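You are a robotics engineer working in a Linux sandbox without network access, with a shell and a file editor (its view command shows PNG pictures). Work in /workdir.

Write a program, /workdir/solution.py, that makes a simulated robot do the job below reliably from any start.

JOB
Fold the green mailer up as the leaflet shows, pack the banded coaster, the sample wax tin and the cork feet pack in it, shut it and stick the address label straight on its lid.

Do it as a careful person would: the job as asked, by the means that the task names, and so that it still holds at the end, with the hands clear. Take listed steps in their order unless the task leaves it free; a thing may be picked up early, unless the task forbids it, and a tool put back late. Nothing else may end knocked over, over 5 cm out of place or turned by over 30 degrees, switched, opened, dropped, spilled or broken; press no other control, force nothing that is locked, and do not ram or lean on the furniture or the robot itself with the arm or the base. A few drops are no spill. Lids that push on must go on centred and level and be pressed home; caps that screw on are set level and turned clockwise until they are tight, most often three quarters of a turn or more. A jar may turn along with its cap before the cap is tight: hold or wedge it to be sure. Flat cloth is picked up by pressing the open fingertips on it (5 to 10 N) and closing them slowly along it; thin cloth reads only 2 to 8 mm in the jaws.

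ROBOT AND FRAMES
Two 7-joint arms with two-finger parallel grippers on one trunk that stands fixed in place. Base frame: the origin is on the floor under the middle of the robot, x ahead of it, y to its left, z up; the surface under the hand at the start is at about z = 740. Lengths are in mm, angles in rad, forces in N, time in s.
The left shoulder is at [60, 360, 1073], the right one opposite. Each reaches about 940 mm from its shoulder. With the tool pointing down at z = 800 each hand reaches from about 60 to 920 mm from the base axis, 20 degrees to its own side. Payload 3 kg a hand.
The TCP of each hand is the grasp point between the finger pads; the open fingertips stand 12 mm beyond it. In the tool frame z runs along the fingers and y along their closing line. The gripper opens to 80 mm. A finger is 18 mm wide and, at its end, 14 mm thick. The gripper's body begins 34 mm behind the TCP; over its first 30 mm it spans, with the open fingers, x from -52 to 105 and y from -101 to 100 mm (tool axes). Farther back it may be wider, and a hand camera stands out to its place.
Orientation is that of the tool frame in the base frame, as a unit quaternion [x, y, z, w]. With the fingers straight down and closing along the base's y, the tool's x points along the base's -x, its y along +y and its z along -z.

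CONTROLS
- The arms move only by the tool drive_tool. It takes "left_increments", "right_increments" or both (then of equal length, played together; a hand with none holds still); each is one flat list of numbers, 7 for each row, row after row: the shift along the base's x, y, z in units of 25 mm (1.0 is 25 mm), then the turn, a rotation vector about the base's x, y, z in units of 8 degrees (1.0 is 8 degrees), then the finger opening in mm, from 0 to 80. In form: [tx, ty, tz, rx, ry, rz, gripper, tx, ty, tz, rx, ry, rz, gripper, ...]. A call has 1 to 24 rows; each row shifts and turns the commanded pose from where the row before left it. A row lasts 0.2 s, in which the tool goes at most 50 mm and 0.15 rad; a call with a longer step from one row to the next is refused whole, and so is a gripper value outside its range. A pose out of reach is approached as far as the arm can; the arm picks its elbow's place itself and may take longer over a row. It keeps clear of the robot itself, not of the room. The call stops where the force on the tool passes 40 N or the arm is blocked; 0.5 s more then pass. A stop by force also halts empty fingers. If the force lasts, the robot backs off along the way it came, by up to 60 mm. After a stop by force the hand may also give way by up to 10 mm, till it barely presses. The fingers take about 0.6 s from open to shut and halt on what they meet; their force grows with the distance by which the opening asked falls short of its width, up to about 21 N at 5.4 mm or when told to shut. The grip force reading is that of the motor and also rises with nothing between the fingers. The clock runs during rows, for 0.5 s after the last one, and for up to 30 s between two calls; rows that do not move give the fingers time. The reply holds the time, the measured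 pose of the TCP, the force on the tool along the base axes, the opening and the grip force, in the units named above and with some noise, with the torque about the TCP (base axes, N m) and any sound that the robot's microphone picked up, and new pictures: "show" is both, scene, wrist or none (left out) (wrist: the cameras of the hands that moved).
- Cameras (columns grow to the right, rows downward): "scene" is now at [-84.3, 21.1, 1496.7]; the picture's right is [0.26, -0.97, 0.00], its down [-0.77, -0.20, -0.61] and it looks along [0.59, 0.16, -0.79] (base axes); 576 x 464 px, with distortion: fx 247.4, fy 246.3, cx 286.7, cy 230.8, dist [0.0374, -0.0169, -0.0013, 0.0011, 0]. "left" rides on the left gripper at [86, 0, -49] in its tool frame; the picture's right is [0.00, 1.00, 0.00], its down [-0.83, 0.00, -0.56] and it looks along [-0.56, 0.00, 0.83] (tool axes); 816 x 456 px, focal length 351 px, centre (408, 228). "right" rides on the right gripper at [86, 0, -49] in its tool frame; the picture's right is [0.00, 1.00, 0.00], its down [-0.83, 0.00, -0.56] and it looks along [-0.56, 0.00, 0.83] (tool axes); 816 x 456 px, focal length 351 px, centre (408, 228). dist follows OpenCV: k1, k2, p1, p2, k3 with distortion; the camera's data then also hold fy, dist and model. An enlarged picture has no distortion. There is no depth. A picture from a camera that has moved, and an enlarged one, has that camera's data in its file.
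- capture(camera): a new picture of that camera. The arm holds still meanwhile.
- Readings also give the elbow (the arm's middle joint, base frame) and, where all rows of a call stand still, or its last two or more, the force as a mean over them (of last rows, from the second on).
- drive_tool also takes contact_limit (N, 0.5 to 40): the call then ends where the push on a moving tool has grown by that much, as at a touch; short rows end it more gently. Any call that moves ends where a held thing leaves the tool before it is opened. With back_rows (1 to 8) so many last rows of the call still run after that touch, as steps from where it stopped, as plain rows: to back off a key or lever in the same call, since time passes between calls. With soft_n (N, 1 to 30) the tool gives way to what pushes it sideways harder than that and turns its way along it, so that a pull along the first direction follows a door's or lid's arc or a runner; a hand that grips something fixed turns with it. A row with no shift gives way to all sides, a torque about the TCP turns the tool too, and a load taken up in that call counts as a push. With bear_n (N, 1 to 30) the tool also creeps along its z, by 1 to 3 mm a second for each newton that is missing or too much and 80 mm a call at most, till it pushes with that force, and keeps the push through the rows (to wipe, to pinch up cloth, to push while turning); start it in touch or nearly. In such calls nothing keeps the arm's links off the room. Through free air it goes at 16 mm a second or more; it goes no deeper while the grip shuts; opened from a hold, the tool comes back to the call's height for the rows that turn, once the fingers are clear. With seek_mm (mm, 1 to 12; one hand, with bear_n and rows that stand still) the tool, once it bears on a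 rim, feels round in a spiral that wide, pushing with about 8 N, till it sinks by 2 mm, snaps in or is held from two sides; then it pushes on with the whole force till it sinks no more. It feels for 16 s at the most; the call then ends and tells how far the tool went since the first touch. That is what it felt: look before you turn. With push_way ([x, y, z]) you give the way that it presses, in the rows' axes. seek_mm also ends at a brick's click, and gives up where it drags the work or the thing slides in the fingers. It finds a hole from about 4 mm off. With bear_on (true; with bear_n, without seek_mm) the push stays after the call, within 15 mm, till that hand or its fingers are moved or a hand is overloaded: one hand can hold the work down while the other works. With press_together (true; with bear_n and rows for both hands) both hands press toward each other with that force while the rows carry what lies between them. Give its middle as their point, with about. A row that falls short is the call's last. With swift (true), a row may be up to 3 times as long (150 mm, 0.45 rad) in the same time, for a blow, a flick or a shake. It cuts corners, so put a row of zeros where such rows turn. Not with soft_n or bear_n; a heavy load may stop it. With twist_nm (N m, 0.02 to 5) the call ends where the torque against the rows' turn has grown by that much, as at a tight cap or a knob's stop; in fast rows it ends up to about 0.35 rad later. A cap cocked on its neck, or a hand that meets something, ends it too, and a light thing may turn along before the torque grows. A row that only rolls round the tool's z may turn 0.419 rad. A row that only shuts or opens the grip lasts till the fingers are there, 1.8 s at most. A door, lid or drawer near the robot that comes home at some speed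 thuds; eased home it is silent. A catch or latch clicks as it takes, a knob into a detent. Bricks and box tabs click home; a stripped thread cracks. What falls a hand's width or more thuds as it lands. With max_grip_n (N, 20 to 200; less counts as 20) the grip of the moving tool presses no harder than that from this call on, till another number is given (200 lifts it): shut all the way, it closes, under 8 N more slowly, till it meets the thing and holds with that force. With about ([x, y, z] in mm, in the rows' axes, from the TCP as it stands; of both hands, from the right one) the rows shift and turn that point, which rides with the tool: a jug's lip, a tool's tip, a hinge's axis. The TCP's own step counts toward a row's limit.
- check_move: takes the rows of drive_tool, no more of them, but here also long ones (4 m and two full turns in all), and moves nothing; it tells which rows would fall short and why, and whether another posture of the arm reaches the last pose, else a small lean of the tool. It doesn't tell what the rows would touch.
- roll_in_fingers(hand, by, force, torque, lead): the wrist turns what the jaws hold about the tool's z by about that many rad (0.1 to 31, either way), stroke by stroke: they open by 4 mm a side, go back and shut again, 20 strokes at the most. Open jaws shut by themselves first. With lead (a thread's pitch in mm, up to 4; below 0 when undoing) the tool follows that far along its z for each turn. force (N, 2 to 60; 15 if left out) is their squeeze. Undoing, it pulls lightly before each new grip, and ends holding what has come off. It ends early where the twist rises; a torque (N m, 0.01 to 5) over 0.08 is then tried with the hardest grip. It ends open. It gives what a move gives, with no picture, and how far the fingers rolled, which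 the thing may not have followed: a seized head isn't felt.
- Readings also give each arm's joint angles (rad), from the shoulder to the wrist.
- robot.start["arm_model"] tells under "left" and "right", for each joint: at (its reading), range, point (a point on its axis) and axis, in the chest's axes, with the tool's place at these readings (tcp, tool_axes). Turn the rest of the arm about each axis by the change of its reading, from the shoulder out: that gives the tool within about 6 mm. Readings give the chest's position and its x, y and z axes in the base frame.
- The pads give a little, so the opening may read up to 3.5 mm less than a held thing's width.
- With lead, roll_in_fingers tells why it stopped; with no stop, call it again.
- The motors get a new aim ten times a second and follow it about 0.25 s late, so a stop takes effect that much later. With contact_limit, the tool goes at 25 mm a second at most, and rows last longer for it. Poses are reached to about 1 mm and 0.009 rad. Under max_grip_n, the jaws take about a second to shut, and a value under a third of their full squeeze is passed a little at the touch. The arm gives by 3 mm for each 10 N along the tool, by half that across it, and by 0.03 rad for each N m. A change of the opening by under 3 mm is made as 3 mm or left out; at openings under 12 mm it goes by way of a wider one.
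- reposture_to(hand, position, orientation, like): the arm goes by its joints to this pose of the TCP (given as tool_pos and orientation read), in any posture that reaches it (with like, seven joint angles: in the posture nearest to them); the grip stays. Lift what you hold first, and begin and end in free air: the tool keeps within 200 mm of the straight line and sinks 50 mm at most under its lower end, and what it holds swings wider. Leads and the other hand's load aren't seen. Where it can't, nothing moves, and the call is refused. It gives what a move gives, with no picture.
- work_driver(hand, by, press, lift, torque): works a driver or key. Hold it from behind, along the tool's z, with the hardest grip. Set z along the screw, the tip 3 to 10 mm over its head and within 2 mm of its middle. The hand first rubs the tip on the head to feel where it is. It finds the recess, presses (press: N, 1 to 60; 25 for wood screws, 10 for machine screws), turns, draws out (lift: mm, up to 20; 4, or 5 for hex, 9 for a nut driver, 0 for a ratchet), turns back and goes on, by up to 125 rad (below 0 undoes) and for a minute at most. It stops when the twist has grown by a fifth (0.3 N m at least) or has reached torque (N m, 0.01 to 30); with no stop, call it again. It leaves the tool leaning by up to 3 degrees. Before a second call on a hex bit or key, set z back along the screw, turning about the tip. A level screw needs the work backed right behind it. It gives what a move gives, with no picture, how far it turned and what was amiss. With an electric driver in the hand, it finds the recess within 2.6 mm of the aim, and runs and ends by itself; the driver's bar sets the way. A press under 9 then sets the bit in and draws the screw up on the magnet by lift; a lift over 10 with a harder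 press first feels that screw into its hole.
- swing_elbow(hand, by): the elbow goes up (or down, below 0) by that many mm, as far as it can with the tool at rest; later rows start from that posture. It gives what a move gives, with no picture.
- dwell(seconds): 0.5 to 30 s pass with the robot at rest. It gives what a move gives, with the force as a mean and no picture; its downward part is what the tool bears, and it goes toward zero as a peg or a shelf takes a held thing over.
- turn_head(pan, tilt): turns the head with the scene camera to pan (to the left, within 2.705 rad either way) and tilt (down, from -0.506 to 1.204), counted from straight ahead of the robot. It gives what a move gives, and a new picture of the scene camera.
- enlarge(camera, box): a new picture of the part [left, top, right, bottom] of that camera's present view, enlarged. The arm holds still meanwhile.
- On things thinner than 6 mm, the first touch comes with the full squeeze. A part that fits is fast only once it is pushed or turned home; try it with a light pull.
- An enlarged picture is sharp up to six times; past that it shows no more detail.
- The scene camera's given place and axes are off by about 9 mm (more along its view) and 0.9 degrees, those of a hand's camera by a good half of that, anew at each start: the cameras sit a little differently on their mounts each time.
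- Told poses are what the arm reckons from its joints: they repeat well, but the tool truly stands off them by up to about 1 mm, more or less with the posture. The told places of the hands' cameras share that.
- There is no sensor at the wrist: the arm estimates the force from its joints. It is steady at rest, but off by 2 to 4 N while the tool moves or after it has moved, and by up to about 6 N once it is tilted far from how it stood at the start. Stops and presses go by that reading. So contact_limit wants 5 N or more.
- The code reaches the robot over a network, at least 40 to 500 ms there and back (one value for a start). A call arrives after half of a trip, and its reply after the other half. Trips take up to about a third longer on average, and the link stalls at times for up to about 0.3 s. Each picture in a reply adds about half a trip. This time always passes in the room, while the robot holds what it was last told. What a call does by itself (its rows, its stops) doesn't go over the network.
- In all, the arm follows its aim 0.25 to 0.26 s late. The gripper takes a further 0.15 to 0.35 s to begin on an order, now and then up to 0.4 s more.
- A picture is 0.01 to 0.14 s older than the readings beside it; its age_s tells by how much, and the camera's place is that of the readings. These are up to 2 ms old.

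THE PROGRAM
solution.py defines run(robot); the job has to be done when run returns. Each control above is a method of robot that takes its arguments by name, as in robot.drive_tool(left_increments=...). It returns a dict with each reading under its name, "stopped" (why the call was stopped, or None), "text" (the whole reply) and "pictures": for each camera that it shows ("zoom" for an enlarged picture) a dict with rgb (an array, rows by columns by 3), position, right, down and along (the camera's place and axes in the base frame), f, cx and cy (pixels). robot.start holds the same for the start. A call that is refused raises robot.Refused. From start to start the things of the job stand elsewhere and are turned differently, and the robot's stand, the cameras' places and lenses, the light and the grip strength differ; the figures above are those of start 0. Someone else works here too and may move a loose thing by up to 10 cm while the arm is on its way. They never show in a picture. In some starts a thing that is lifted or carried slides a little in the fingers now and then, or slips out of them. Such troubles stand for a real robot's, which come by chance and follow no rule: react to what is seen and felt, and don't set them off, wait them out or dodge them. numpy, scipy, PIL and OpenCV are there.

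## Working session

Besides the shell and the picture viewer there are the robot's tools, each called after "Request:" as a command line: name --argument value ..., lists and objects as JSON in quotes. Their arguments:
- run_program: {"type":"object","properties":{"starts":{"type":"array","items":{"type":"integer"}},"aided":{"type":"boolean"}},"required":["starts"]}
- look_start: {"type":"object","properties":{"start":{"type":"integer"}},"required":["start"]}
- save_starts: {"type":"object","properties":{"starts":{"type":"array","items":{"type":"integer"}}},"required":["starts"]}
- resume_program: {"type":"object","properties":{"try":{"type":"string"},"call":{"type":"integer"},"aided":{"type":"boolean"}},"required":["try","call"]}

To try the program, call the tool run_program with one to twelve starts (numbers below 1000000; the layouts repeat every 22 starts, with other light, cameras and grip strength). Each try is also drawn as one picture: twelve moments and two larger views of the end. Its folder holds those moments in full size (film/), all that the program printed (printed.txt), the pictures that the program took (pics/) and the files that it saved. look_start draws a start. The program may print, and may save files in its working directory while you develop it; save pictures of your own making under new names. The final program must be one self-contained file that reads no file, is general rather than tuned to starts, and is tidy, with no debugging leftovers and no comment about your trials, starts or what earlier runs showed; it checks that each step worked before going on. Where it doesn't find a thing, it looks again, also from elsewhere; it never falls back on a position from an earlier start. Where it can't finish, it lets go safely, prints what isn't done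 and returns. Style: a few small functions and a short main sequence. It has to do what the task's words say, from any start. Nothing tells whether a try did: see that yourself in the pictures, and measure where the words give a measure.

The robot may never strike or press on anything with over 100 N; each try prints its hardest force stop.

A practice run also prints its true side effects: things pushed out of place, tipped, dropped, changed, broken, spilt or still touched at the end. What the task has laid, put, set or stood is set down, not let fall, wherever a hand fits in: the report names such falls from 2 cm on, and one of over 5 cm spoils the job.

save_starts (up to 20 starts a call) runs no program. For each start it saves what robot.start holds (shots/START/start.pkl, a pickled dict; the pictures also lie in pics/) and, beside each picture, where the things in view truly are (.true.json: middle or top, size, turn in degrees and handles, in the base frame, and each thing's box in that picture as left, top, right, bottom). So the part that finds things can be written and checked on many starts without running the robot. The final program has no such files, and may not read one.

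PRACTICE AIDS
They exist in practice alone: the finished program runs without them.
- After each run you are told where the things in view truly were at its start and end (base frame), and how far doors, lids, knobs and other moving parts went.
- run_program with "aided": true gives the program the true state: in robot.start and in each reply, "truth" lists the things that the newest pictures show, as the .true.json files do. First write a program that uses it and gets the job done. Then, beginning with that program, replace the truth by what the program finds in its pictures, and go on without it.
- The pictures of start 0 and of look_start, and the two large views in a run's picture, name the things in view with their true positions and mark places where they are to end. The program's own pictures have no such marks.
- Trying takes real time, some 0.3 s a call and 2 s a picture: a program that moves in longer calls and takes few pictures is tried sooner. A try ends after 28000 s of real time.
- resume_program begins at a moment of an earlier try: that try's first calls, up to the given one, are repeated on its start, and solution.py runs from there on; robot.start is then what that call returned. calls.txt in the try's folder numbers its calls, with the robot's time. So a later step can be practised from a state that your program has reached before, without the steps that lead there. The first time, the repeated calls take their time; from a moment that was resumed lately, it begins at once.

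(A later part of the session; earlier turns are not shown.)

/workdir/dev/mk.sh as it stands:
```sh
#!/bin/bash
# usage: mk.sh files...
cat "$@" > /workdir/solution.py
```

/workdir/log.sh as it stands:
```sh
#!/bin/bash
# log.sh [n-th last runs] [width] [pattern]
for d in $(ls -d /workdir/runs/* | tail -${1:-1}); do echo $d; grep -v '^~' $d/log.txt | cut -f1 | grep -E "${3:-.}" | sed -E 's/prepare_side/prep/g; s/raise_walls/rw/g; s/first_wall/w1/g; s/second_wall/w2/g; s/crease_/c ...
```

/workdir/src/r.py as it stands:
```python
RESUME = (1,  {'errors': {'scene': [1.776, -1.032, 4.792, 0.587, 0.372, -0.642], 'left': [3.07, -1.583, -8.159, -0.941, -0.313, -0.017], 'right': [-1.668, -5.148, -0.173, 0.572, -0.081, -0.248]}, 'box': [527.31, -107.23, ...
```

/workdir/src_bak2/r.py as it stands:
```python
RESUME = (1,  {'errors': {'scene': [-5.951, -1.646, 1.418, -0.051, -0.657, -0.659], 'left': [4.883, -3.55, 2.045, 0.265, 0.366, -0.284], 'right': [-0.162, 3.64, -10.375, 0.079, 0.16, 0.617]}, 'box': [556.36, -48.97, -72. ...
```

```bash
cd /workdir; ./log.sh 6 200 "NOTE|SNAG|END|REFUS|confirm|Trace|Error|Trouble" | grep -vE "click, click|held thing left"
```

```text
/workdir/runs/130_start44
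REFUSED pack_coaster/over_mailer:4 reposture_to it found no way there; nothing moved [2.03, -1.07, -1.06, 2.33, -1.25, 1.3, 1.44]
REFUSED pack_coaster/over_mailer:4 reposture_to it found no way there; nothing moved [-1.11, 1.07, 2.09, 2.33, -1.25, 1.3, 1.44]
REFUSED pack_coaster/over_mailer:4 reposture_to it found no way there; nothing moved [2.17, -1.28, -1.04, 2.32, -1.4, 1.52, 1.49]
REFUSED pack_coaster/over_mailer:4 reposture_to it found no way there; nothing moved [-0.97, 1.28, 2.1, 2.32, -1.4, 1.52, 1.49]
REFUSED pack_coaster/over_mailer:4 reposture_to it found no way there; nothing moved [2.31, -1.5, -1.0, 2.32, -1.53, 1.74, 1.51]
@265 pack_coaster/check_packed confirm lying coaster 0.86 [9.7 3.5 6. ] 0.0
SNAG 275 the tin is not in the fingers | BW=89 LBE=90 LIW=88 LOW=90 LWT=91 | [478, 121, 741] -90.0 0 L [ 0  1 -1] 0.0 R [ 2 -1 -1] 35.6
Trouble: the tin is not in the fingers
@300 pack_flat/check_packed confirm tin 0.50 [-3.   0.3 16. ] 0.0
@322 pack_flat/check_packed confirm cork 0.72 [0.  4.2 8. ] 0.0
END t=807 calls=436
/workdir/runs/130_start45
REFUSED pack_coaster/over_mailer:4 reposture_to it found no way there; nothing moved [2.47, -1.25, -1.1, 2.2, -1.46, 1.6, 1.65]
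REFUSED pack_coaster/over_mailer:4 reposture_to it found no way there; nothing moved [-0.68, 1.25, 2.05, 2.2, -1.46, 1.6, 1.65]
REFUSED pack_coaster/over_mailer:4 reposture_to it found no way there; nothing moved [2.59, -1.47, -1.03, 2.2, -1.61, 1.81, 1.66]
REFUSED pack_coaster/over_mailer:4 reposture_to it found no way there; nothing moved [-0.55, 1.47, 2.11, 2.2, -1.61, 1.81, 1.66]
REFUSED pack_coaster/over_mailer:4 reposture_to it found no way there; nothing moved [2.35, -1.03, -1.13, 2.21, -1.31, 1.39, 1.62]
REFUSED pack_coaster/over_mailer:4 reposture_to it found no way there; nothing moved [-0.68, 1.25, 2.05, 2.2, -1.46, 1.6, 1.65]
REFUSED pack_coaster/over_mailer:4 reposture_to it found no way there; nothing moved [-0.55, 1.47, 2.11, 2.2, -1.61, 1.81, 1.66]
@279 pack_coaster/check_packed confirm lying coaster 0.85 [6.7 1.2 6. ] 1.0
SNAG 289 the tin is not in the fingers | BW=89 FW=89 LIW=89 LOW=90 LWT=90 | [451, 31, 741] -90.0 0 L [0 0 0] 0.0 R [2 0 1] 36.1
Trouble: the tin is not in the fingers
@314 pack_flat/check_packed confirm tin 0.45 [ 3. -0. 16.] 0.0
@336 pack_flat/check_packed confirm cork 0.73 [1.2 2.2 8. ] 0.0
#375 NOTE c_lid/c_wing:5 ['the right wrist leant on something, up to 13 N', 'stopped in row 5 (right hand): the arm was blocked; the commanded pose is now the measured one']
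SNAG 378 a move was stopped: stopped in row 5 (right hand): the arm was blocked; the commanded pose is now the measured one | BW=91 FW=90 LIW=90 LOW=90 LWT=90 RFE=90 RIW=92 RWT=88 | [507, 152, 742] -8
Trouble: a move was stopped: stopped in row 5 (right hand): the arm was blocked; the commanded pose is now the measured one
END t=909 calls=471
/workdir/runs/130_start48
REFUSED pack_coaster/over_mailer:4 reposture_to it found no way there; nothing moved [-0.64, 0.99, 1.89, 1.97, -0.89, 1.42, 1.42]
REFUSED pack_coaster/over_mailer:4 reposture_to it found no way there; nothing moved [-0.74, 0.77, 1.84, 1.99, -0.69, 1.28, 1.3]
@264 pack_coaster/check_packed confirm lying coaster 0.86 [ 6.8 -0.3  6. ] -1.0
@286 pack_flat/check_packed confirm tin 0.48 [ 0.7  1.5 16. ] 0.0
@308 pack_flat/check_packed confirm cork 0.72 [-0.  3.  8.] 0.0
END t=814 calls=425
/workdir/runs/130_start49
@269 pack_coaster/check_packed confirm lying coaster 0.88 [7.5 1.5 6. ] 1.0
@291 pack_flat/check_packed confirm tin 0.45 [-0.  1. 16.] 0.0
@313 pack_flat/check_packed confirm cork 0.73 [0.9 1.8 8. ] 1.0
END t=776 calls=433
/workdir/runs/130_start51
#67 NOTE rw/lift_front:12 ['stopped in row 1 (left hand): the force on the tool passed its limit at 40 N (the readings are from after the stop); the commanded pose is now the measured one']
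SNAG 70 a move was stopped: stopped in row 1 (left hand): the force on the tool passed its limit at 40 N (the readings are from after the stop); the commanded pose is now the measured one | BW=6 FW=52
Trouble: a move was stopped: stopped in row 1 (left hand): the force on the tool passed its limit at 40 N (the readings are from after the stop); the commanded pose is now the measured one
Trouble: the mailer does not look as it should
Trouble: the mailer does not look as it should
END t=149 calls=83
/workdir/runs/130_start54
@265 pack_coaster/check_packed confirm lying coaster 0.85 [1.5 0.5 6. ] -1.0
@287 pack_flat/check_packed confirm tin 0.45 [-1.5  0.  16. ] 0.0
@309 pack_flat/check_packed confirm cork 0.72 [1.5 2.5 8. ] 0.0
END t=766 calls=423
```

```bash
cd /workdir; ls; wc -l src/*.py; cat mk.sh; cat res.sh; cat log.sh
```

```text
__pycache__
dev
log.sh
mk.sh
mock.sh
pics
res.sh
runs
shots
solution.py
src
src_bak1
src_bak2
start0
  335 src/a_base.py
  156 src/b_eyes.py
  287 src/b_model.py
  673 src/c_steps.py
  132 src/hook.py
   44 src/mock_eyes.py
    1 src/r.py
    2 src/t.py
   15 src/truth_eyes.py
    2 src/w.py
 1647 total
#!/bin/bash
# usage: mk.sh [extra files]  (dev build);  mk.sh final
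cd /workdir/src
if [ "$1" = final ]; then cat a_base.py b_model.py b_eyes.py c_steps.py > /workdir/solution.py; else cat a_base.py b_model.py b_eyes.py c_steps.py hook.py "$@" > /workdir/solution.py; fi
python3 -m py_compile /workdir/solution.py
#!/bin/bash
# res.sh RUNDIR-prefix STEP [extra]: dev build that resumes at that step; prints the call
d=$(ls -d /workdir/runs/$1* | head -1); l=$(grep "^STEP $2 " $d/log.txt | tail -1)
echo "RESUME = ($2, $(echo "$l" | cut -f2))" > /workdir/src/r.py; shift; shift; /workdir/mk.sh w.py r.py "$@"
n=$(grep '^END' $d/log.txt | sed -E 's/.*calls=//'); c=$(echo "$l" | cut -d' ' -f4); t=$(tail -1 $d/calls.txt | cut -d' ' -f1)
echo $(basename $d) call $((c + t - n))
#!/bin/bash
# log.sh [n-th last runs] [width] [pattern]
for d in $(ls -d /workdir/runs/* | tail -${1:-1}); do echo $d; grep -v '^~' $d/log.txt | cut -f1 | grep -E "${3:-.}" | sed -E 's/prepare_side/prep/g; s/raise_walls/rw/g; s/first_wall/w1/g; s/second_wall/w2/g; s/crease_/c_/g' | cut -c1-${2:-200}; done
```

```bash
cd /workdir; cat src/a_base.py
```

```text
"""Fold the green mailer, pack it, shut it and stick the label on.

Lengths are in mm and angles in degrees. The mailer's frame has its origin under the middle of
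the base, u to the robot's right, v toward the lid and z up. Most steps are written for the
right hand and are mirrored in u for the left one. A pose is (TCP, tool axes, finger opening).
"""
import re
from collections import namedtuple
from contextlib import suppress

import cv2
import numpy as np
from scipy.spatial.transform import Rotation

LEFT, RIGHT = -1, 1
HAND = {LEFT: 'left', RIGHT: 'right'}
TABLE = 740.0
CLEAR = 1080.0
UP, DOWN, OUT, FRONT = (0, 0, 1), (0, 0, -1), (1, 0, 0), (0, -1, 0)
STILL = [(None, None, None)]


class Snag(Exception):
    """A step did not go as it should."""


# ---------------------------------------------------------------- geometry

def vec(*parts):
    return np.array(parts, float)


def unit(v):
    return np.asarray(v, float) / np.linalg.norm(v)


def sin(angle):
    return np.sin(np.radians(angle))


def cos(angle):
    return np.cos(np.radians(angle))


def rot(axis, angle):
    return Rotation.from_rotvec(unit(axis) * np.radians(angle)).as_matrix()


def axes(z, x):
    """Tool axes with the fingers along z and the camera on the side of x."""
    z = unit(z)
    x = unit(x - z * np.dot(x, z))
    return np.column_stack([x, np.cross(z, x), z])


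def along(dip):
    """The direction toward the lid that dips by this angle."""
    return vec(0, cos(dip), -sin(dip))


def lean(angle):
    """The direction of a tool that leans outward from the vertical."""
    return vec(-sin(angle), 0, -cos(angle))


def fingers(opening):
    return None, None, opening


def raised(pose, height, opening=None):
    return pose[0] + vec(0, 0, height), pose[1], pose[2] if opening is None else opening


def between(start, end, step, turn):
    """Poses after start up to end, at most a step and a turn (rad) apart."""
    shift = end[0] - start[0]
    spin = Rotation.from_matrix(end[1] @ start[1].T).as_rotvec()
    count = max(1, int(np.ceil(max(np.linalg.norm(shift) / step, np.linalg.norm(spin) / turn))))
    return [(start[0] + shift * k / count, Rotation.from_rotvec(spin * k / count).as_matrix() @ start[1])
            for k in range(1, count + 1)]


class Frame:
    """The frame of a thing, as seen by the hand of one side."""

    def __init__(self, origin, turn, side=RIGHT):
        self.origin, self.turn, self.side = origin, turn, side
        self.axes = turn @ np.diag([side, 1, 1])
        self.yaw = np.degrees(np.arctan2(turn[1, 0], turn[0, 0]))

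    @staticmethod
    def flat(x, y, yaw):
        return Frame(vec(x, y, TABLE), rot(UP, yaw))

    def moved(self, shift, turn=0):
        return Frame(self.at(shift), self.turn @ rot(UP, turn), self.side)

    def on(self, side):
        return Frame(self.origin, self.turn, side)

    def tipped(self, angle, pivot):
        """With this side raised, turned about the line u = pivot on the table."""
        spin, point = rot(-self.side * self.turn[:, 1], angle), self.at((pivot, 0, 0))
        return Frame(point + spin @ (self.origin - point), spin @ self.turn, self.side)

    def at(self, point):
        return self.origin + np.asarray(point, float) @ self.axes.T

    def local(self, point):
        return (point - self.origin) @ self.axes

    def pose(self, point, z, x, opening=None):
        return self.at(point), axes(self.axes @ z, self.axes @ x), opening

    def tip(self, point, z, x, opening=None):
        """The pose that puts the middle between the fingertips at the point."""
        return self.pose(point - 12 * unit(z), z, x, opening)


# ---------------------------------------------------------------- the robot

class Arm:
    """Kinematics of one arm, to choose the posture in which a step begins."""

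    def __init__(self, start, side):
        model, chest = start['arm_model'][HAND[side]], vec(*start['chest position'])
        turn = np.array(start['chest axes']).T
        self.side, self.zero = side, vec(*model['at'])
        self.points = np.array(model['point']) @ turn.T + chest
        self.axes = np.array([unit(turn @ axis) for axis in model['axis']])
        self.low, self.high = (np.array(model['range']) + (0.08, -0.08)).T
        self.tcp = turn @ model['tcp'] + chest
        self.tool = Rotation.from_matrix(turn @ np.array(model['tool_axes']).T).as_matrix()

    def forward(self, joints):
        turn, shift, points, directions = np.eye(3), np.zeros(3), [], []
        spins = Rotation.from_rotvec(self.axes * (joints - self.zero)[:, None]).as_matrix()
        for point, axis, spin in zip(self.points, self.axes, spins):
            points.append(turn @ point + shift)
            directions.append(turn @ axis)
            shift, turn = shift + turn @ (point - spin @ point), turn @ spin
        return np.array(points), np.array(directions), turn @ self.tcp + shift, turn @ self.tool

    @staticmethod
    def rates(points, directions, tcp):
        return np.vstack([np.cross(directions, tcp - points).T / 300, directions.T])

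    def swivel(self, points):
        """How far the elbow is swung outward, and the axis of that swing."""
        axis, elbow = unit(points[5] - points[1]), points[3] - points[1]
        out = unit(np.cross(axis, UP))
        return np.degrees(np.arctan2(self.side * elbow @ out, elbow @ np.cross(out, axis))), axis

    def solve(self, pose, joints, swivel=None, rounds=60):
        """Joints near the given ones for the pose, and by how much they miss it."""
        for _ in range(rounds):
            points, directions, tcp, tool = self.forward(joints)
            error = np.r_[(pose[0] - tcp) / 300, Rotation.from_matrix(pose[1] @ tool.T).as_rotvec()]
            rates = self.rates(points, directions, tcp)
            if swivel is not None:
                now, axis = self.swivel(points)
                error = np.r_[error, 0.1 * np.radians(swivel - now)]
                rates = np.vstack([rates, 0.1 * self.side * np.r_[directions[:3] @ axis, 0, 0, 0, 0]])
            step = rates.T @ np.linalg.solve(rates @ rates.T + 1e-4 * np.eye(len(error)), error)
            joints = np.clip(joints + step / max(1, abs(step).max() / 0.3), self.low, self.high)
            if abs(step).max() < 1e-3:
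                break
        return joints, 300 * np.linalg.norm(error)

    def strain(self, joints, poses):
        """How near the arm comes to its limits on the way through the poses."""
        worst = 0
        for pose in poses[:1] + [p for a, b in zip(poses, poses[1:]) for p in between(a, b, 60, 0.3)]:
            joints, miss = self.solve(pose, joints, rounds=8)
            margin = min((joints - self.low).min(), (self.high - joints).min())
            points, directions, tcp, _ = self.forward(joints)
            swing = abs(self.swivel(points)[0] - 56)
            ease = np.linalg.svd(self.rates(points, directions, tcp), compute_uv=False)[-1]
            worst = max(worst, miss + 80 * max(0, 0.17 - margin) + 40 * max(0, 0.27 - ease)
                        + 0.05 * swing + 0.2 * max(0, swing - 28))
        return worst

    def postures(self, poses, now):
        """(cost, joints) for the first pose, best first."""
        found = []
        for roll in (-2.4, 0.6):
            joints = vec(-0.9, 0.9, 1.7, 2.2, -0.95, 1.3, roll)
            for swivel in (50, 35, 20, 65, 80, 95):
                joints, miss = self.solve(poses[0], joints, swivel)
                twin = joints * (1, -1, 1, 1, 1, 1, 1) - np.pi * np.sign(joints) * (1, 0, 1, 0, 0, 0, 0)
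                for option in (joints, twin):
                    if miss < 3 and (self.low <= option).all() and (option <= self.high).all() \
                            and (option[1] > 0 or now[1] < -0.3):
                        found.append((self.strain(option, poses) + abs(option - now)[:3].max(), option))
        return sorted(found, key=lambda item: item[0])


class Rig:
    """The two arms, driven through poses in the base frame."""

    def __init__(self, robot):
        self.robot, self.state = robot, robot.start
        self.arms = {side: Arm(robot.start, side) for side in HAND}
        self.aim = {side: self.pose(side) for side in HAND}
        self.opening = {side: min(80.0, self.width(side)) for side in HAND}
        self.holding = {side: False for side in HAND}
        self.clicks, self.source = 0, None

    def pose(self, side):
        return (vec(*self.state[HAND[side] + '_tool_pos']),
                Rotation.from_quat(self.state[HAND[side] + '_orientation']).as_matrix())

    def width(self, side):
        return self.state[HAND[side] + '_grip_width']

    def force(self, side):
        return np.linalg.norm(self.state[HAND[side] + '_contact_force'])

    def joints(self, side):
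        return vec(*self.state[HAND[side] + '_joint angles'])

    def postures(self, side, poses):
        return self.arms[side].postures(poses, self.joints(side))

    def cost(self, side, poses):
        found = self.postures(side, poses)
        return found[0][0] if found else np.inf

    def plan(self, side, way, step, turn):
        """The way cut into poses that are one row apart."""
        poses = [(*self.aim[side], self.opening[side])]
        for pose in way:
            goal = [old if new is None else new for old, new in zip(poses[-1], pose)]
            poses += [(*part, goal[2]) for part in between(poses[-1], goal, step, turn)]
        return poses[1:]

    def rows(self, side, poses):
        rows = []
        for position, tool, opening in poses:
            spin = Rotation.from_matrix(tool @ self.aim[side][1].T).as_rotvec(degrees=True)
            rows += [*(position - self.aim[side][0]) / 25, *spin / 8, opening]
            self.aim[side], self.opening[side] = (position, tool), opening
            self.holding[side] &= opening == 0
            if side == LEFT and opening:
                self.source = None
        return [float(number) for number in rows]

    def together(self, ways, step=45, turn=0.14, **options):
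        """Drive each hand through its poses; None in a pose leaves that part as it is."""
        plans = {side: self.plan(side, way, step, turn) for side, way in ways.items()}
        count = max(map(len, plans.values()))
        plans = {side: poses + poses[-1:] * (count - len(poses)) for side, poses in plans.items()}
        for first in range(0, count, 24):
            rows = {HAND[side] + '_increments': self.rows(side, plans[side][first:first + 24]) for side in plans}
            self.state = self.robot.drive_tool(**rows, **options)
            self.clicks += str(self.state.get('heard')).count('click')
            if self.state['stopped']:
                self.aim.update({side: self.pose(side) for side in plans})
                freed = re.search(r'row (\d+) \((\w+) hand\): the held thing left', self.state['stopped'])
                if not freed or self.holding[LEFT if freed[2] == 'left' else RIGHT]:
                    raise Snag('a move was stopped: %s' % self.state['stopped'])
                rest = {side: poses[first + int(freed[1]) - 1:] for side, poses in plans.items()}
                return self.together(rest, step, turn, **options)
        for side in plans:
            miss = np.linalg.norm(self.pose(side)[0] - self.aim[side][0])
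            if miss > 16 or (miss > 3 and self.force(side) < 6):
                self.aim[side] = self.pose(side)

    def go(self, side, way, step=45, **options):
        self.together({side: way}, step, **options)

    def press(self, side, force, way=STILL * 8, step=45, **options):
        """Drive on while the hand bears down with this force."""
        self.go(side, way, step, bear_n=force, push_way=list(DOWN), **options)

    def feel(self, side, way):
        """Drive slowly, and only until the hand touches something."""
        with suppress(Snag):
            self.go(side, way, 5, contact_limit=8)

    def wait(self, seconds):
        self.state = self.robot.dwell(seconds=seconds)

    def above(self, side, pose, height):
        """The pose brought up to this height, and nearer to the shoulder if that is out of reach."""
        position = vec(*pose[0][:2], max(height, pose[0][2]))
        wrist = position - 210 * pose[1][:, 2] - self.arms[side].points[1]
        excess = max(0, np.linalg.norm(wrist) - 765)
        return position - 1.1 * excess * unit(wrist * (1, 1, 0)), pose[1], None

    def rise(self, side, height=CLEAR):
        if self.pose(side)[0][2] < height - 5:
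            self.aim[side] = self.pose(side)
            self.go(side, [self.above(side, self.aim[side], height)])

    def reposture(self, side, poses):
        """Go by the joints to the first pose, in the posture that best suits the rest."""
        position, tool = poses[0][:2]
        for _, joints in self.postures(side, poses)[:5]:
            try:
                self.state = self.robot.reposture_to(
                    hand=HAND[side], position=position.tolist(), like=joints.tolist(),
                    orientation=Rotation.from_matrix(tool).as_quat().tolist())
            except self.robot.Refused:
                continue
            self.aim[side] = self.pose(side) if self.state['stopped'] else (position, tool)
            if self.state['stopped']:
                raise Snag('a move was stopped: %s' % self.state['stopped'])
            return True
        return False

    def fly(self, side, poses):
        """The same; where the robot finds no way, roll the wrist and go straight there first."""
        if self.reposture(side, poses):
            return
        if not self.postures(side, poses):
            raise Snag('the %s arm cannot reach its place' % HAND[side])
        arm, joints = self.arms[side], self.joints(side)
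        roll = (self.postures(side, poses)[0][1] - joints) * (0, 0, 0, 0, 0, 0, 1)
        self.go(side, [(None, arm.forward(joints + share * roll)[3], None) for share in (0.5, 1)]
                + [(*poses[0][:2], None)], 30)
        self.reposture(side, poses)

    def enter(self, side, poses, height=CLEAR):
        """Come down from above to the first pose, ready for the rest."""
        self.rise(side, height)
        self.fly(side, [self.above(side, poses[0], height)] + poses)
        self.go(side, poses[:1])

    def park(self, side):
        """Out of the scene camera's view and of the other arm's way."""
        self.rise(side)
        self.fly(side, [(vec(330, -560 * side, 1120), axes(DOWN, vec(-1, -0.3 * side, 0)))])
```

```bash
cd /workdir; cat src/b_model.py
```

```text
# ---------------------------------------------------------------- shapes

# Each panel of the blank with its parent and its outline, which begins and ends on its crease.
SPINE = {
    'base': (None, [(103.2, -63.8), (103.2, 63.8)]),
    'front': ('base', [(-100.5, -63.8), (-100.5, -130.2), (-10.5, -130.2), (-6, -121.5)]),
    'back': ('base', [(100.5, 63.8), (100.5, 131.7)]),
    'lid': ('back', [(92.3, 131.7), (92.3, 256.1)]),
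    'tuck': ('lid', [(87.5, 256.1), (87.5, 298), (80, 312), (66, 317.5)])}
EAR = [(99.8, 67.5), (157, 67.5), (159.8, 70.5), (159.8, 113), (135, 126), (99.8, 128.5)]
FLAPS = {
    'front_ear': ('front', [(u, -v) for u, v in EAR[::-1]]),
    'back_ear': ('back', EAR),
    'outer': ('base', [(103.2, -65.5), (170.2, -65.5), (170.2, 65.5), (103.2, 65.5)]),
    'top': ('outer', [(170.2, -61.5), (177.2, -61.5), (177.2, 61.5), (170.2, 61.5)]),
    'inner': ('top', [(177.2, -61.5), (242.3, -58.5), (243.2, -40), (242, 0), (243.2, 40), (242.3, 58.5),
                      (177.2, 61.5)]),
    'wing': ('lid', [(92.2, 134), (105, 137), (120, 146), (135, 163), (150, 188), (150, 229), (92.2, 250)])}


def mirrored(outline):
    return [(-u, v) for u, v in outline[::-1]]


def part(name, side):
    return name, side * (name in FLAPS)


PANELS = {(name, 0): ((parent, 0), half + mirrored(half)) for name, (parent, half) in SPINE.items()}
PANELS.update({(name, side): (part(parent, side), outline if side == RIGHT else mirrored(outline))
               for side in HAND for name, (parent, outline) in FLAPS.items()})
CREASES = list(PANELS)[1:]


def mailer_faces(box, angles):
    """Both faces of each panel, counterclockwise as seen from outside the card."""
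    moves, faces = {}, []
    for key, (parent, outline) in PANELS.items():
        points = np.c_[outline, [1.45] * len(outline)]
        turn, shift = moves.get(parent, (box.turn, box.origin))
        spin = rot(points[0] - points[-1], angles.get(key, 0))
        turn, shift = moves[key] = turn @ spin, shift + turn @ (points[0] - spin @ points[0])
        points = points @ turn.T + shift
        faces += [points + 1.45 * turn[:, 2], points[::-1] - 1.45 * turn[:, 2]]
    return faces


def block(width, depth, half_height, lift=0):
    corners = vec((1, -1, 0), (1, 1, 0), (-1, 1, 0), (-1, -1, 0)) * (width / 2, depth / 2, 0) + (0, 0, lift)
    low, high = corners - (0, 0, half_height), corners + (0, 0, half_height)
    return [high] + [vec(low[k - 1], low[k], high[k], high[k - 1]) for k in range(4)]


def disc(radius):
    return [radius * vec(*[(cos(angle), sin(angle), 0) for angle in range(0, 360, 15)])]


Look = namedtuple('Look', 'image layers height size blur swing least')
LOOKS = {
    'coaster': Look('dark', [(1, block(60, 80, 8)), (0, block(12, 95, 41.5, 49.5))], 8, 62, 15, 45, 0.55),
    'lying coaster': Look('plain', [(1, block(95, 95, 6))], 6, 62, 20, 18, 0.5),
    'tin': Look('gleam', [(0.6, disc(22.3)), (-0.5, disc(19.5))], 16, 30, 4.5, 0, 0.42),
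    'cork': Look('red', [(1, block(36, 70, 8))], 8, 50, 20, 90, 0.55),
    'label': Look('white', [(1, block(76, 114, 0))], 75, 78, 20, 45, 0.7)}


# ---------------------------------------------------------------- room on the table

CELL = 4
GRID = np.dstack([*np.mgrid[100:1000:CELL, -700:700:CELL], np.full((225, 350), TABLE)])

# What a piece of work asks of the mailer's place: the margin from its middle to the table's edge, spare
# points (u, v) that must be free, and how near to a side's shoulder and how far from it points (0, v) may be.
Needs = namedtuple('Needs', 'margin spare reaches')
ROLLING = Needs(50, [(243, 90), (243, 115), (205, 140), (165, 170)],
                [(RIGHT, -194, 450, 900), (RIGHT, 245, 0, 770), (LEFT, 270, 0, 800), (LEFT, 0, 420, 900)])
WALLING = Needs(100, [(255, 0), (270, 65), (230, 100), (190, 135)], [(LEFT, 0, 520, 630), (RIGHT, 0, 520, 630)])
CREASING = Needs(85, [(u, v) for u in (170, 225, 280) for v in (50, 110, 174)] + [(360, 150)],
                 [(LEFT, 0, 460, 630), (RIGHT, 0, 520, 680)])
SHUTTING = Needs(100, [(150, 100), (120, 150)], [(LEFT, 0, 560, 650), (RIGHT, 0, 530, 630)])


def best_place(room, edge, box, angles, needs):
    """A place about square to the robot that meets the needs, with room for the card on the way there."""
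    def spots(points, share=1):
        x, y, yaw = (start + share * (options - start)).T
        u, v = points[:, :1], points[:, 1:2]
        return np.dstack([x + u * cos(yaw) - v * sin(yaw), y + u * sin(yaw) + v * cos(yaw)])

    def lack(gap, points, share=1):
        return np.maximum(0, gap - View.sample(room, (spots(points, share) - GRID[0, 0, :2])[..., ::-1] / CELL).min(0))

    faces = mailer_faces(Frame(np.zeros(3), np.eye(3)), angles)[::2]
    card = np.vstack([np.linspace(face, np.roll(face, 1, 0), 4, False).reshape(-1, 3) for face in faces])
    card, start = card[card[:, 2] < 90], np.r_[box.origin[:2], box.yaw]
    options = np.mgrid[0:221:10, -140:141:10, -102:-65:3].reshape(3, -1).T + (edge + needs.margin, start[1], 0)
    cost = (lack(40, card) / 22) ** 2 + (lack(15, vec(*needs.spare)) / 10) ** 2
    cost += sum((lack(12, card, share) / 2.5) ** 2 for share in (0.25, 0.5, 0.75, 1))
    cost += ((options[:, 2] + 90) / 7) ** 2 + (np.linalg.norm((options - start)[:, :2], axis=1) / 150) ** 2
    for side, v, least, most in needs.reaches:
        reach = np.linalg.norm(spots(vec((0, v)))[0] - (60, -360 * side), axis=1)
        cost += (np.maximum(0, least - reach) / 22) ** 2 + (np.maximum(0, reach - most) / 12) ** 2
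    return Frame.flat(*options[cost.argmin()])


# ---------------------------------------------------------------- pictures

WOOD = vec(156, 126, 88)


class View:
    """A picture; errors holds each camera's shift (mm) and turn (degrees) off its told place."""

    def __init__(self, picture, camera, errors):
        self.camera, self.errors, self.focus = camera, errors, picture['f']
        self.position, self.middle = vec(*picture['position']), vec(picture['cx'], picture['cy'])
        self.axes = np.column_stack([picture['right'], picture['down'], picture['along']])
        rgb = cv2.GaussianBlur(picture['rgb'].astype(np.float32), (0, 0), 0.8) + 6
        table = (rgb[..., 0] > 1.05 * rgb[..., 1]) & (rgb[..., 0] > 1.4 * rgb[..., 2])
        if table.mean() > 0.05:
            rgb *= WOOD / np.median(rgb[table], axis=0)
        red, green, blue = rgb.transpose(2, 0, 1)
        tint, warmth = np.log(green / red), np.log(red / blue)
        self.level = green - red
        self.gleam = np.log(blue / WOOD[2])
        self.green = (tint > 0.2) & (green > blue + 2)
        self.plain = tint < 0.1
        self.wood = (abs(tint + 0.25) < 0.17) & (warmth > 0.36)
        self.red = (tint < -0.62) & (red > 70)
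        self.dark = (warmth < 0.3) & (red < 85) & ~self.green
        self.white = (blue > 125) & ~self.green

    def local(self, points):
        error = self.errors[self.camera]
        turn = self.axes @ Rotation.from_rotvec(error[3:], degrees=True).as_matrix()
        return (points - self.position - self.axes @ error[:3]) @ turn

    def flatten(self, local):
        return self.middle + self.focus * local[..., :2] / np.maximum(local[..., 2:], 5)

    def project(self, points):
        return self.flatten(self.local(points))

    def shows(self, face):
        corners = self.local(face)
        return corners[:, 2].min() > 15 and np.cross(corners, np.roll(corners, -1, 0)).sum(0) @ corners[0] < 0

    def silhouette(self, faces):
        mask = np.zeros(self.level.shape, np.uint8)
        for face in filter(self.shows, faces):
            cv2.fillPoly(mask, [np.int32(self.project(face) * 8)], 1, shift=3)
        return mask

    def misfit(self, faces):
        """How far (mm2) the card reaches out of the faces, and the table into them."""
        scale, mask = self.focus / self.local(faces[0][0])[2], self.silhouette(faces)
        margin, area = np.ones((2 * int(3 * scale) + 1,) * 2), 0
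        for colour, own in ((self.green, mask), (self.wood, 1 - mask)):
            patches = cv2.morphologyEx(np.uint8(colour), cv2.MORPH_OPEN, margin)
            pieces = cv2.connectedComponents(patches)[1]
            area += (np.isin(pieces, np.unique(pieces[own & patches > 0])) & (cv2.dilate(own, margin) == 0)).sum()
        return area / scale ** 2

    @staticmethod
    def sample(image, pixels):
        return cv2.remap(image.astype(np.float32), pixels.astype(np.float32), None, cv2.INTER_LINEAR)

    def roomiest(self, place):
        """The place turned so that there is most bare table on both sides of it."""
        spots = np.dstack(np.meshgrid((-54, -46, -38, 38, 46, 54), (-18, 0, 18), 0))
        return max((place.moved((0, 0, 0), turn) for turn in (0, 30, -30, 60, -60, 90)),
                   key=lambda option: self.sample(self.wood, self.project(option.at(spots))).sum().round())

    def edges(self, faces, reach):
        """Where green meets wood near the outline of the faces.

        Gives the points of the outline as blends of the corners, and for each its pixel and normal.
        """
        corners, blends, first = np.vstack(faces), [], 0
        for face in faces:
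            for k in range(len(face) * self.shows(face)):
                count = int(np.linalg.norm(face[k] - face[k - 1]) / 6)
                blends += [(first + (k - 1) % len(face), first + k, (n + 0.5) / count) for n in range(count)]
            first += len(face)
        start, end, share = np.array(blends + [(0, 1, 0)]).T
        blends = np.zeros((len(share), len(corners)))
        blends[range(len(share)), start.astype(int)], blends[range(len(share)), end.astype(int)] = 1 - share, share
        local, flat = self.local(blends @ corners), self.project(corners)
        pixels, scale = self.flatten(local), self.focus / np.maximum(local[:, 2:], 15)
        normals = (flat[end.astype(int)] - flat[start.astype(int)])[:, ::-1] * (-1, 1)
        normals /= np.linalg.norm(normals, axis=1, keepdims=True) + 1e-6
        steps = np.arange(-reach - 4, reach + 4.1, 0.5)
        lines = pixels[:, None] + (normals * scale)[:, None] * steps[:, None]
        covered = self.sample(self.silhouette(faces), lines)
        level, green, wood = (self.sample(image, lines) for image in (self.level, self.green, self.wood))
        drop = (level[:, :-4] - level[:, 4:])[:, 6:-6]
        best = (drop * green[:, 2:-14] * wood[:, 14:-2] / (1 + (steps[8:-8] / reach) ** 2)).argmax(1) + 8
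        rows = np.arange(len(best))[:, None]
        near = best[:, None] + np.arange(-6, 7)
        profile = level[rows, near]
        inside = np.clip((profile - profile[:, -1:]) / np.maximum(profile[:, :1] - profile[:, -1:], 1), 0, 1)
        offset = steps[best] + 0.5 * (inside.sum(1) - 6.5)
        good = (green[rows, near[:, :1]] * wood[rows, near[:, -1:]] > 0.5).all(1) \
            & (covered[:, (steps > 3) & (steps < 5)].max(1) < 0.5) & (covered[:, steps == -3][:, 0] > 0.5)
        return blends[good], (pixels + normals * scale * offset[:, None])[good], (normals / scale)[good]


def fit_mailer(views, box, angles, loose=(), calibrate=False):
    """The place and the crease angles, and the cameras' errors if asked, that put the outline on the edges."""
    errors = views[0].errors
    guess = np.r_[box.origin[:2], box.yaw, [angles[key] for key in CREASES]]
    spread = np.r_[10, 10, 3, [0.01 if calibrate else 2 if key in loose else 0.8 if angles[key] else 0.4 for key in CREASES]]
    if calibrate:
        guess = np.r_[guess, np.zeros(18)]
        spread = np.r_[spread, 3, 3, 6, 0.3, 0.3, 0.3, [1.5, 1.5, 4, 0.15, 0.15, 0.15] * 2]

    def faces(numbers):
        if calibrate:
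            errors.update(zip(('scene', 'left', 'right'), numbers[-18:].reshape(3, 6)))
        return mailer_faces(Frame.flat(*numbers[:3]), dict(zip(CREASES, numbers[3:])))

    def misses(numbers):
        corners = np.vstack(faces(numbers))
        return np.concatenate([((view.project(blends @ corners) - pixels) * normals).sum(1)
                               for view, (blends, pixels, normals) in zip(views, edges)])

    numbers = guess.copy()
    for reach in (14, 10, 6, 4, 3, 2):
        edges = [view.edges(faces(numbers), reach) for view in views]
        miss = misses(numbers)
        rates = np.column_stack([(misses(numbers + step) - miss) / 0.01 for step in 0.01 * np.diag(spread)])
        change = np.zeros(len(numbers))
        for _ in range(6):
            weights = 1 / (1 + ((miss + rates @ change) / (0.25 * reach)) ** 2)
            normal = (rates.T * weights) @ rates + np.eye(len(numbers))
            change = -np.linalg.solve(normal, (rates.T * weights) @ miss + (numbers - guess) / spread)
        numbers = numbers + change * spread
    faces(numbers)
    return Frame.flat(*numbers[:3]), dict(zip(CREASES, numbers[3:]))


def search(view, image, layers, place, turns, reach, size, step, blur):
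    """The place near a given one where a thing's drawing matches the image best, both cast on its plane.

    The drawing is made of layers: (shade, faces in the thing's frame).
    """
    def contrast(picture):
        return picture - cv2.GaussianBlur(picture, (0, 0), blur / step)

    inner, outer = int(size / step), int((size + reach) / step)
    grid = np.dstack([*np.mgrid[-outer:outer + 1, -outer:outer + 1] * step, np.zeros((2 * outer + 1,) * 2)])
    plan, eye = contrast(view.sample(image, view.project(place.at(grid)))), place.local(view.position)
    plan[::2] += 0.02  # a faint grain keeps blank parts from matching by chance
    found = []
    for turn in turns:
        drawing = np.zeros((6 * inner + 3,) * 2, np.float32)
        for shade, faces in layers:
            for face in faces:
                rays = face @ rot(UP, turn).T - eye
                cast = eye - rays * eye[2] / np.minimum(rays[:, 2:], -20)
                cv2.fillPoly(drawing, [np.int32(np.round(3 * (cast[:, 1::-1] / step + inner) + 1))], shade)
        pattern = contrast(cv2.resize(drawing, (2 * inner + 1,) * 2, interpolation=cv2.INTER_AREA))
        _, score, _, (column, row) = cv2.minMaxLoc(cv2.matchTemplate(plan, pattern, cv2.TM_CCOEFF_NORMED))
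        found.append((score, turn, grid[row + inner, column + inner]))
    score, turn, shift = max(found, key=lambda item: item[0])
    return place.moved(shift, turn), score


def spot(view, name, place, reach, swing):
    """Where a loose thing is in a picture, and how well it matches (up to 1)."""
    look = LOOKS[name]

    def match(guess, reach, step, notch):
        turns = notch * np.arange(-(swing // notch), swing // notch + 1)
        return search(view, getattr(view, look.image), look.layers, guess, turns, reach, look.size, step, look.blur)

    tall = look.layers[-1][1][0][0, 2]
    count = int(reach * tall / np.linalg.norm(view.position - place.origin) / 10) + 1
    tiles = (np.arange(count) * 2 + 1) * reach / count - reach
    place, score = max((match(place.moved((u, v, 0)), reach / count + 3, 1.5, 9) for u in tiles for v in tiles),
                       key=lambda item: item[1])
    for step, notch in ((1.5, 4), (1, 1.5), (0.7, 0.5)):
        swing = min(swing, 4 * notch)
        place, score = match(place, 10 * step, step, notch)
    return place, score
```

```bash
cd /workdir; cat src/b_eyes.py
```

```text
class Eyes:
    """Keeps track of the mailer and finds the loose things."""

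    def __init__(self, rig):
        self.rig, self.robot = rig, rig.robot
        self.errors = {camera: np.zeros(6) for camera in ('scene', 'left', 'right')}
        self.wide = View(self.robot.turn_head(pan=0.05, tilt=0.92)['pictures']['scene'], 'scene', self.errors)
        self.box, self.angles, self.seen, self.places = None, dict.fromkeys(CREASES, 0), {}, {}
        self.room, self.edge = np.ones(GRID.shape[:2]), None

    def overview(self, middle, radius):
        """An enlarged picture of the scene camera."""
        ring = self.wide.project(middle + disc(radius)[0])
        window = np.clip([ring.min(0), ring.max(0)], 0, self.wide.level.shape[::-1])
        reply = self.robot.enlarge(camera='scene', box=window.astype(int).ravel().tolist())
        return View(reply['pictures']['zoom'], 'scene', self.errors)

    def closeup(self, side):
        return View(self.robot.capture(camera=HAND[side])['pictures'][HAND[side]], HAND[side], self.errors)

    def seek(self, view, place, reach, swing):
        """The mailer's rough place, and how well it matches."""
        shape = mailer_faces(Frame(np.zeros(3), np.eye(3)), self.angles)
        return search(view, view.green, [(1, shape)], place, range(-swing, swing + 1, 5), reach, 340, 5, 60)

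    def calibrate(self, views):
        """Find the cameras' errors on the flat blank, from a scene picture and some of the hands."""
        told = self.box
        box = fit_mailer(views[1:], self.seek(views[1], told, 50, 0)[0], self.angles)[0]
        true, seen = views[0].local(box.origin), views[0].local(told.origin)
        right, down = np.degrees(true[:2] / true[2] - seen[:2] / seen[2])
        self.errors['scene'] = vec(0, 0, 0, -down, right, 0)
        self.box = fit_mailer(views, box, self.angles, calibrate=True)[0]

    def sweep(self, view, box, keys):
        """The crease angles, of which these are tried far and wide."""
        angles = dict(self.angles)
        for key in keys:
            options = [{**angles, key: angles[key] + change} for change in sorted(range(-48, 49, 6), key=abs)]
            misfits = [view.misfit(mailer_faces(box, option)) for option in options]
            angles = next(option for option, misfit in zip(options, misfits) if misfit < min(misfits) + 60)
        return angles

    def locate(self, side=RIGHT, **angles):
        """Measure the mailer anew; the angles are those expected of the creases that were worked."""
        angles = {part(name, side): angle for name, angle in angles.items()}
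        self.angles.update(angles)
        views = [self.overview(self.box.at((0, 70, 30)), 330)]
        views += [self.closeup(hand) for hand in HAND if self.rig.pose(hand)[0][2] < 1000]
        fits, guess = [], (self.box, self.angles)
        for stage in range(4):
            fit = fit_mailer(views, *guess, angles)
            fits.append((views[0].misfit(mailer_faces(*fit)), fit))
            misfit, (box, fitted) = min(fits, key=lambda item: item[0])
            if misfit < 250:
                break
            if stage == 1:
                guess = self.seek(views[0], self.seek(views[0], box, 130, 30)[0], 30, 5)[0], self.angles
            else:
                guess = box, self.sweep(views[0], box, [key for key in CREASES if key in angles or self.angles[key]])
        self.box, self.seen = box, fitted
        self.angles.update({key: fitted[key] for key in angles if angles[key] not in (0, 90)})
        if misfit > 2500:
            raise Snag('the mailer does not look as it should')
        return box

    def demand(self, side=RIGHT, **least):
        for name, angle in least.items():
            if self.seen[part(name, side)] < angle:
                raise Snag('the %s is not folded far enough' % name.replace('_', ' '))

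    def stayed(self):
        """Whether the mailer is still where it was."""
        before, corners = self.box, vec((-100, -64, 0), (100, 64, 0))
        return np.linalg.norm(self.locate().at(corners) - before.at(corners), axis=1).max() < 6

    def recheck(self):
        if not self.stayed():
            raise Snag('the mailer has moved')

    def find(self, name):
        """Search the table for a loose thing with the scene camera, then with a hand's."""
        look = LOOKS[name]
        areas = [Frame.flat(540, y, -90).moved((0, 0, look.height)) for y in (330, 0, -330)]
        for close in (False, True):
            for area in areas[::-1] if name == 'label' else areas:
                if close:
                    side = LEFT if area.origin[1] >= 0 else RIGHT
                    self.rig.enter(side, [area.pose((0, -20, 340 - look.height), DOWN, FRONT)])
                    view = self.closeup(side)
                    self.rig.park(side)
                else:
                    view = self.overview(area.origin, 380)
                place, score = spot(view, name, area, 380, look.swing)
                if score > look.least:
                    self.places[name] = place = place.moved((0, 0, -look.height))
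                    return place if look.swing else view.roomiest(place)
        raise Snag('the %s was not found' % name)

    def refine(self, name, place):
        """The thing's place as the left hand sees it from nearby."""
        look, view = LOOKS[name], self.closeup(LEFT)
        for reach in (20, 130):
            found, score = spot(view, name, place.moved((0, 0, look.height)), reach, look.swing)
            if score > look.least + 0.12:
                self.places[name] = found.moved((0, 0, -look.height))
                return self.places[name]
        raise Snag('the %s is not where it was' % name)

    def chart(self, names=()):
        """Map how far each spot of the table is from these loose things and from all that is not table."""
        view = self.overview(self.box.at((0, 70, 0)), 520)
        pixels = view.project(GRID)
        free = cv2.morphologyEx(np.uint8(view.sample(view.wood | view.green, pixels) > 0.5), cv2.MORPH_CLOSE, np.ones((3, 3)))
        hidden = cv2.dilate(view.sample(view.silhouette(mailer_faces(self.box, self.angles)), pixels), np.ones((5, 5))) > 0
        free[hidden] = self.room[hidden] > 0
        if self.edge is None:
            x, y = self.box.origin[:2]
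            floor = GRID[..., 0] * (free == 0) * (GRID[..., 0] < x - 100)
            self.edge = np.clip(np.median(floor.max(0)[abs(GRID[0, :, 1] - y) < 200]), x - 200, x - 130)
        free[GRID[..., 0] < self.edge + 15] = 1
        for name in names:
            spots = self.find(name).local(GRID)
            free[(abs(spots[..., :2]) < abs(LOOKS[name].layers[0][1][0][:, :2]).max(0)).all(2)] = 0
        self.room = CELL * (cv2.distanceTransform(free, cv2.DIST_L2, 5) - cv2.distanceTransform(1 - free, cv2.DIST_L2, 5))

    def confirm(self, name, place):
        look = LOOKS[name]
        found, score = spot(self.closeup(LEFT), name, place.moved((0, 0, look.height)), 32, min(18, look.swing))
        if score < look.least - 0.1:
            raise Snag('the %s is not where it should be' % name)
        return found, score


def survey(rig, eyes):
    """Find the flat blank, and look at it with both hands to learn how the cameras truly sit."""
    for error in eyes.errors.values():
        error[:] = 0
    middle = Frame.flat(480, 40, -90)
    views = [eyes.overview(middle.at((0, 90, 0)), 460)]
    box, score = eyes.seek(views[0], middle, 220, 45)
    if score < 0.55:
        raise Snag('the blank was not found')
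    eyes.box = box = fit_mailer(views, box, eyes.angles)[0]
    for side in HAND:
        poses = [box.on(side).pose(point, DOWN, camera, 80) for point, camera in
                 (((150, -20, 200), FRONT), ((-50, -20, 200), FRONT), ((70, 130, 190), OUT), ((80, -40, 120), OUT))]
        rig.enter(side, poses)
        for pose in poses:
            rig.go(side, [pose] + STILL)
            views.append(eyes.closeup(side))
        rig.park(side)
    eyes.recheck()
    eyes.calibrate(views)
```

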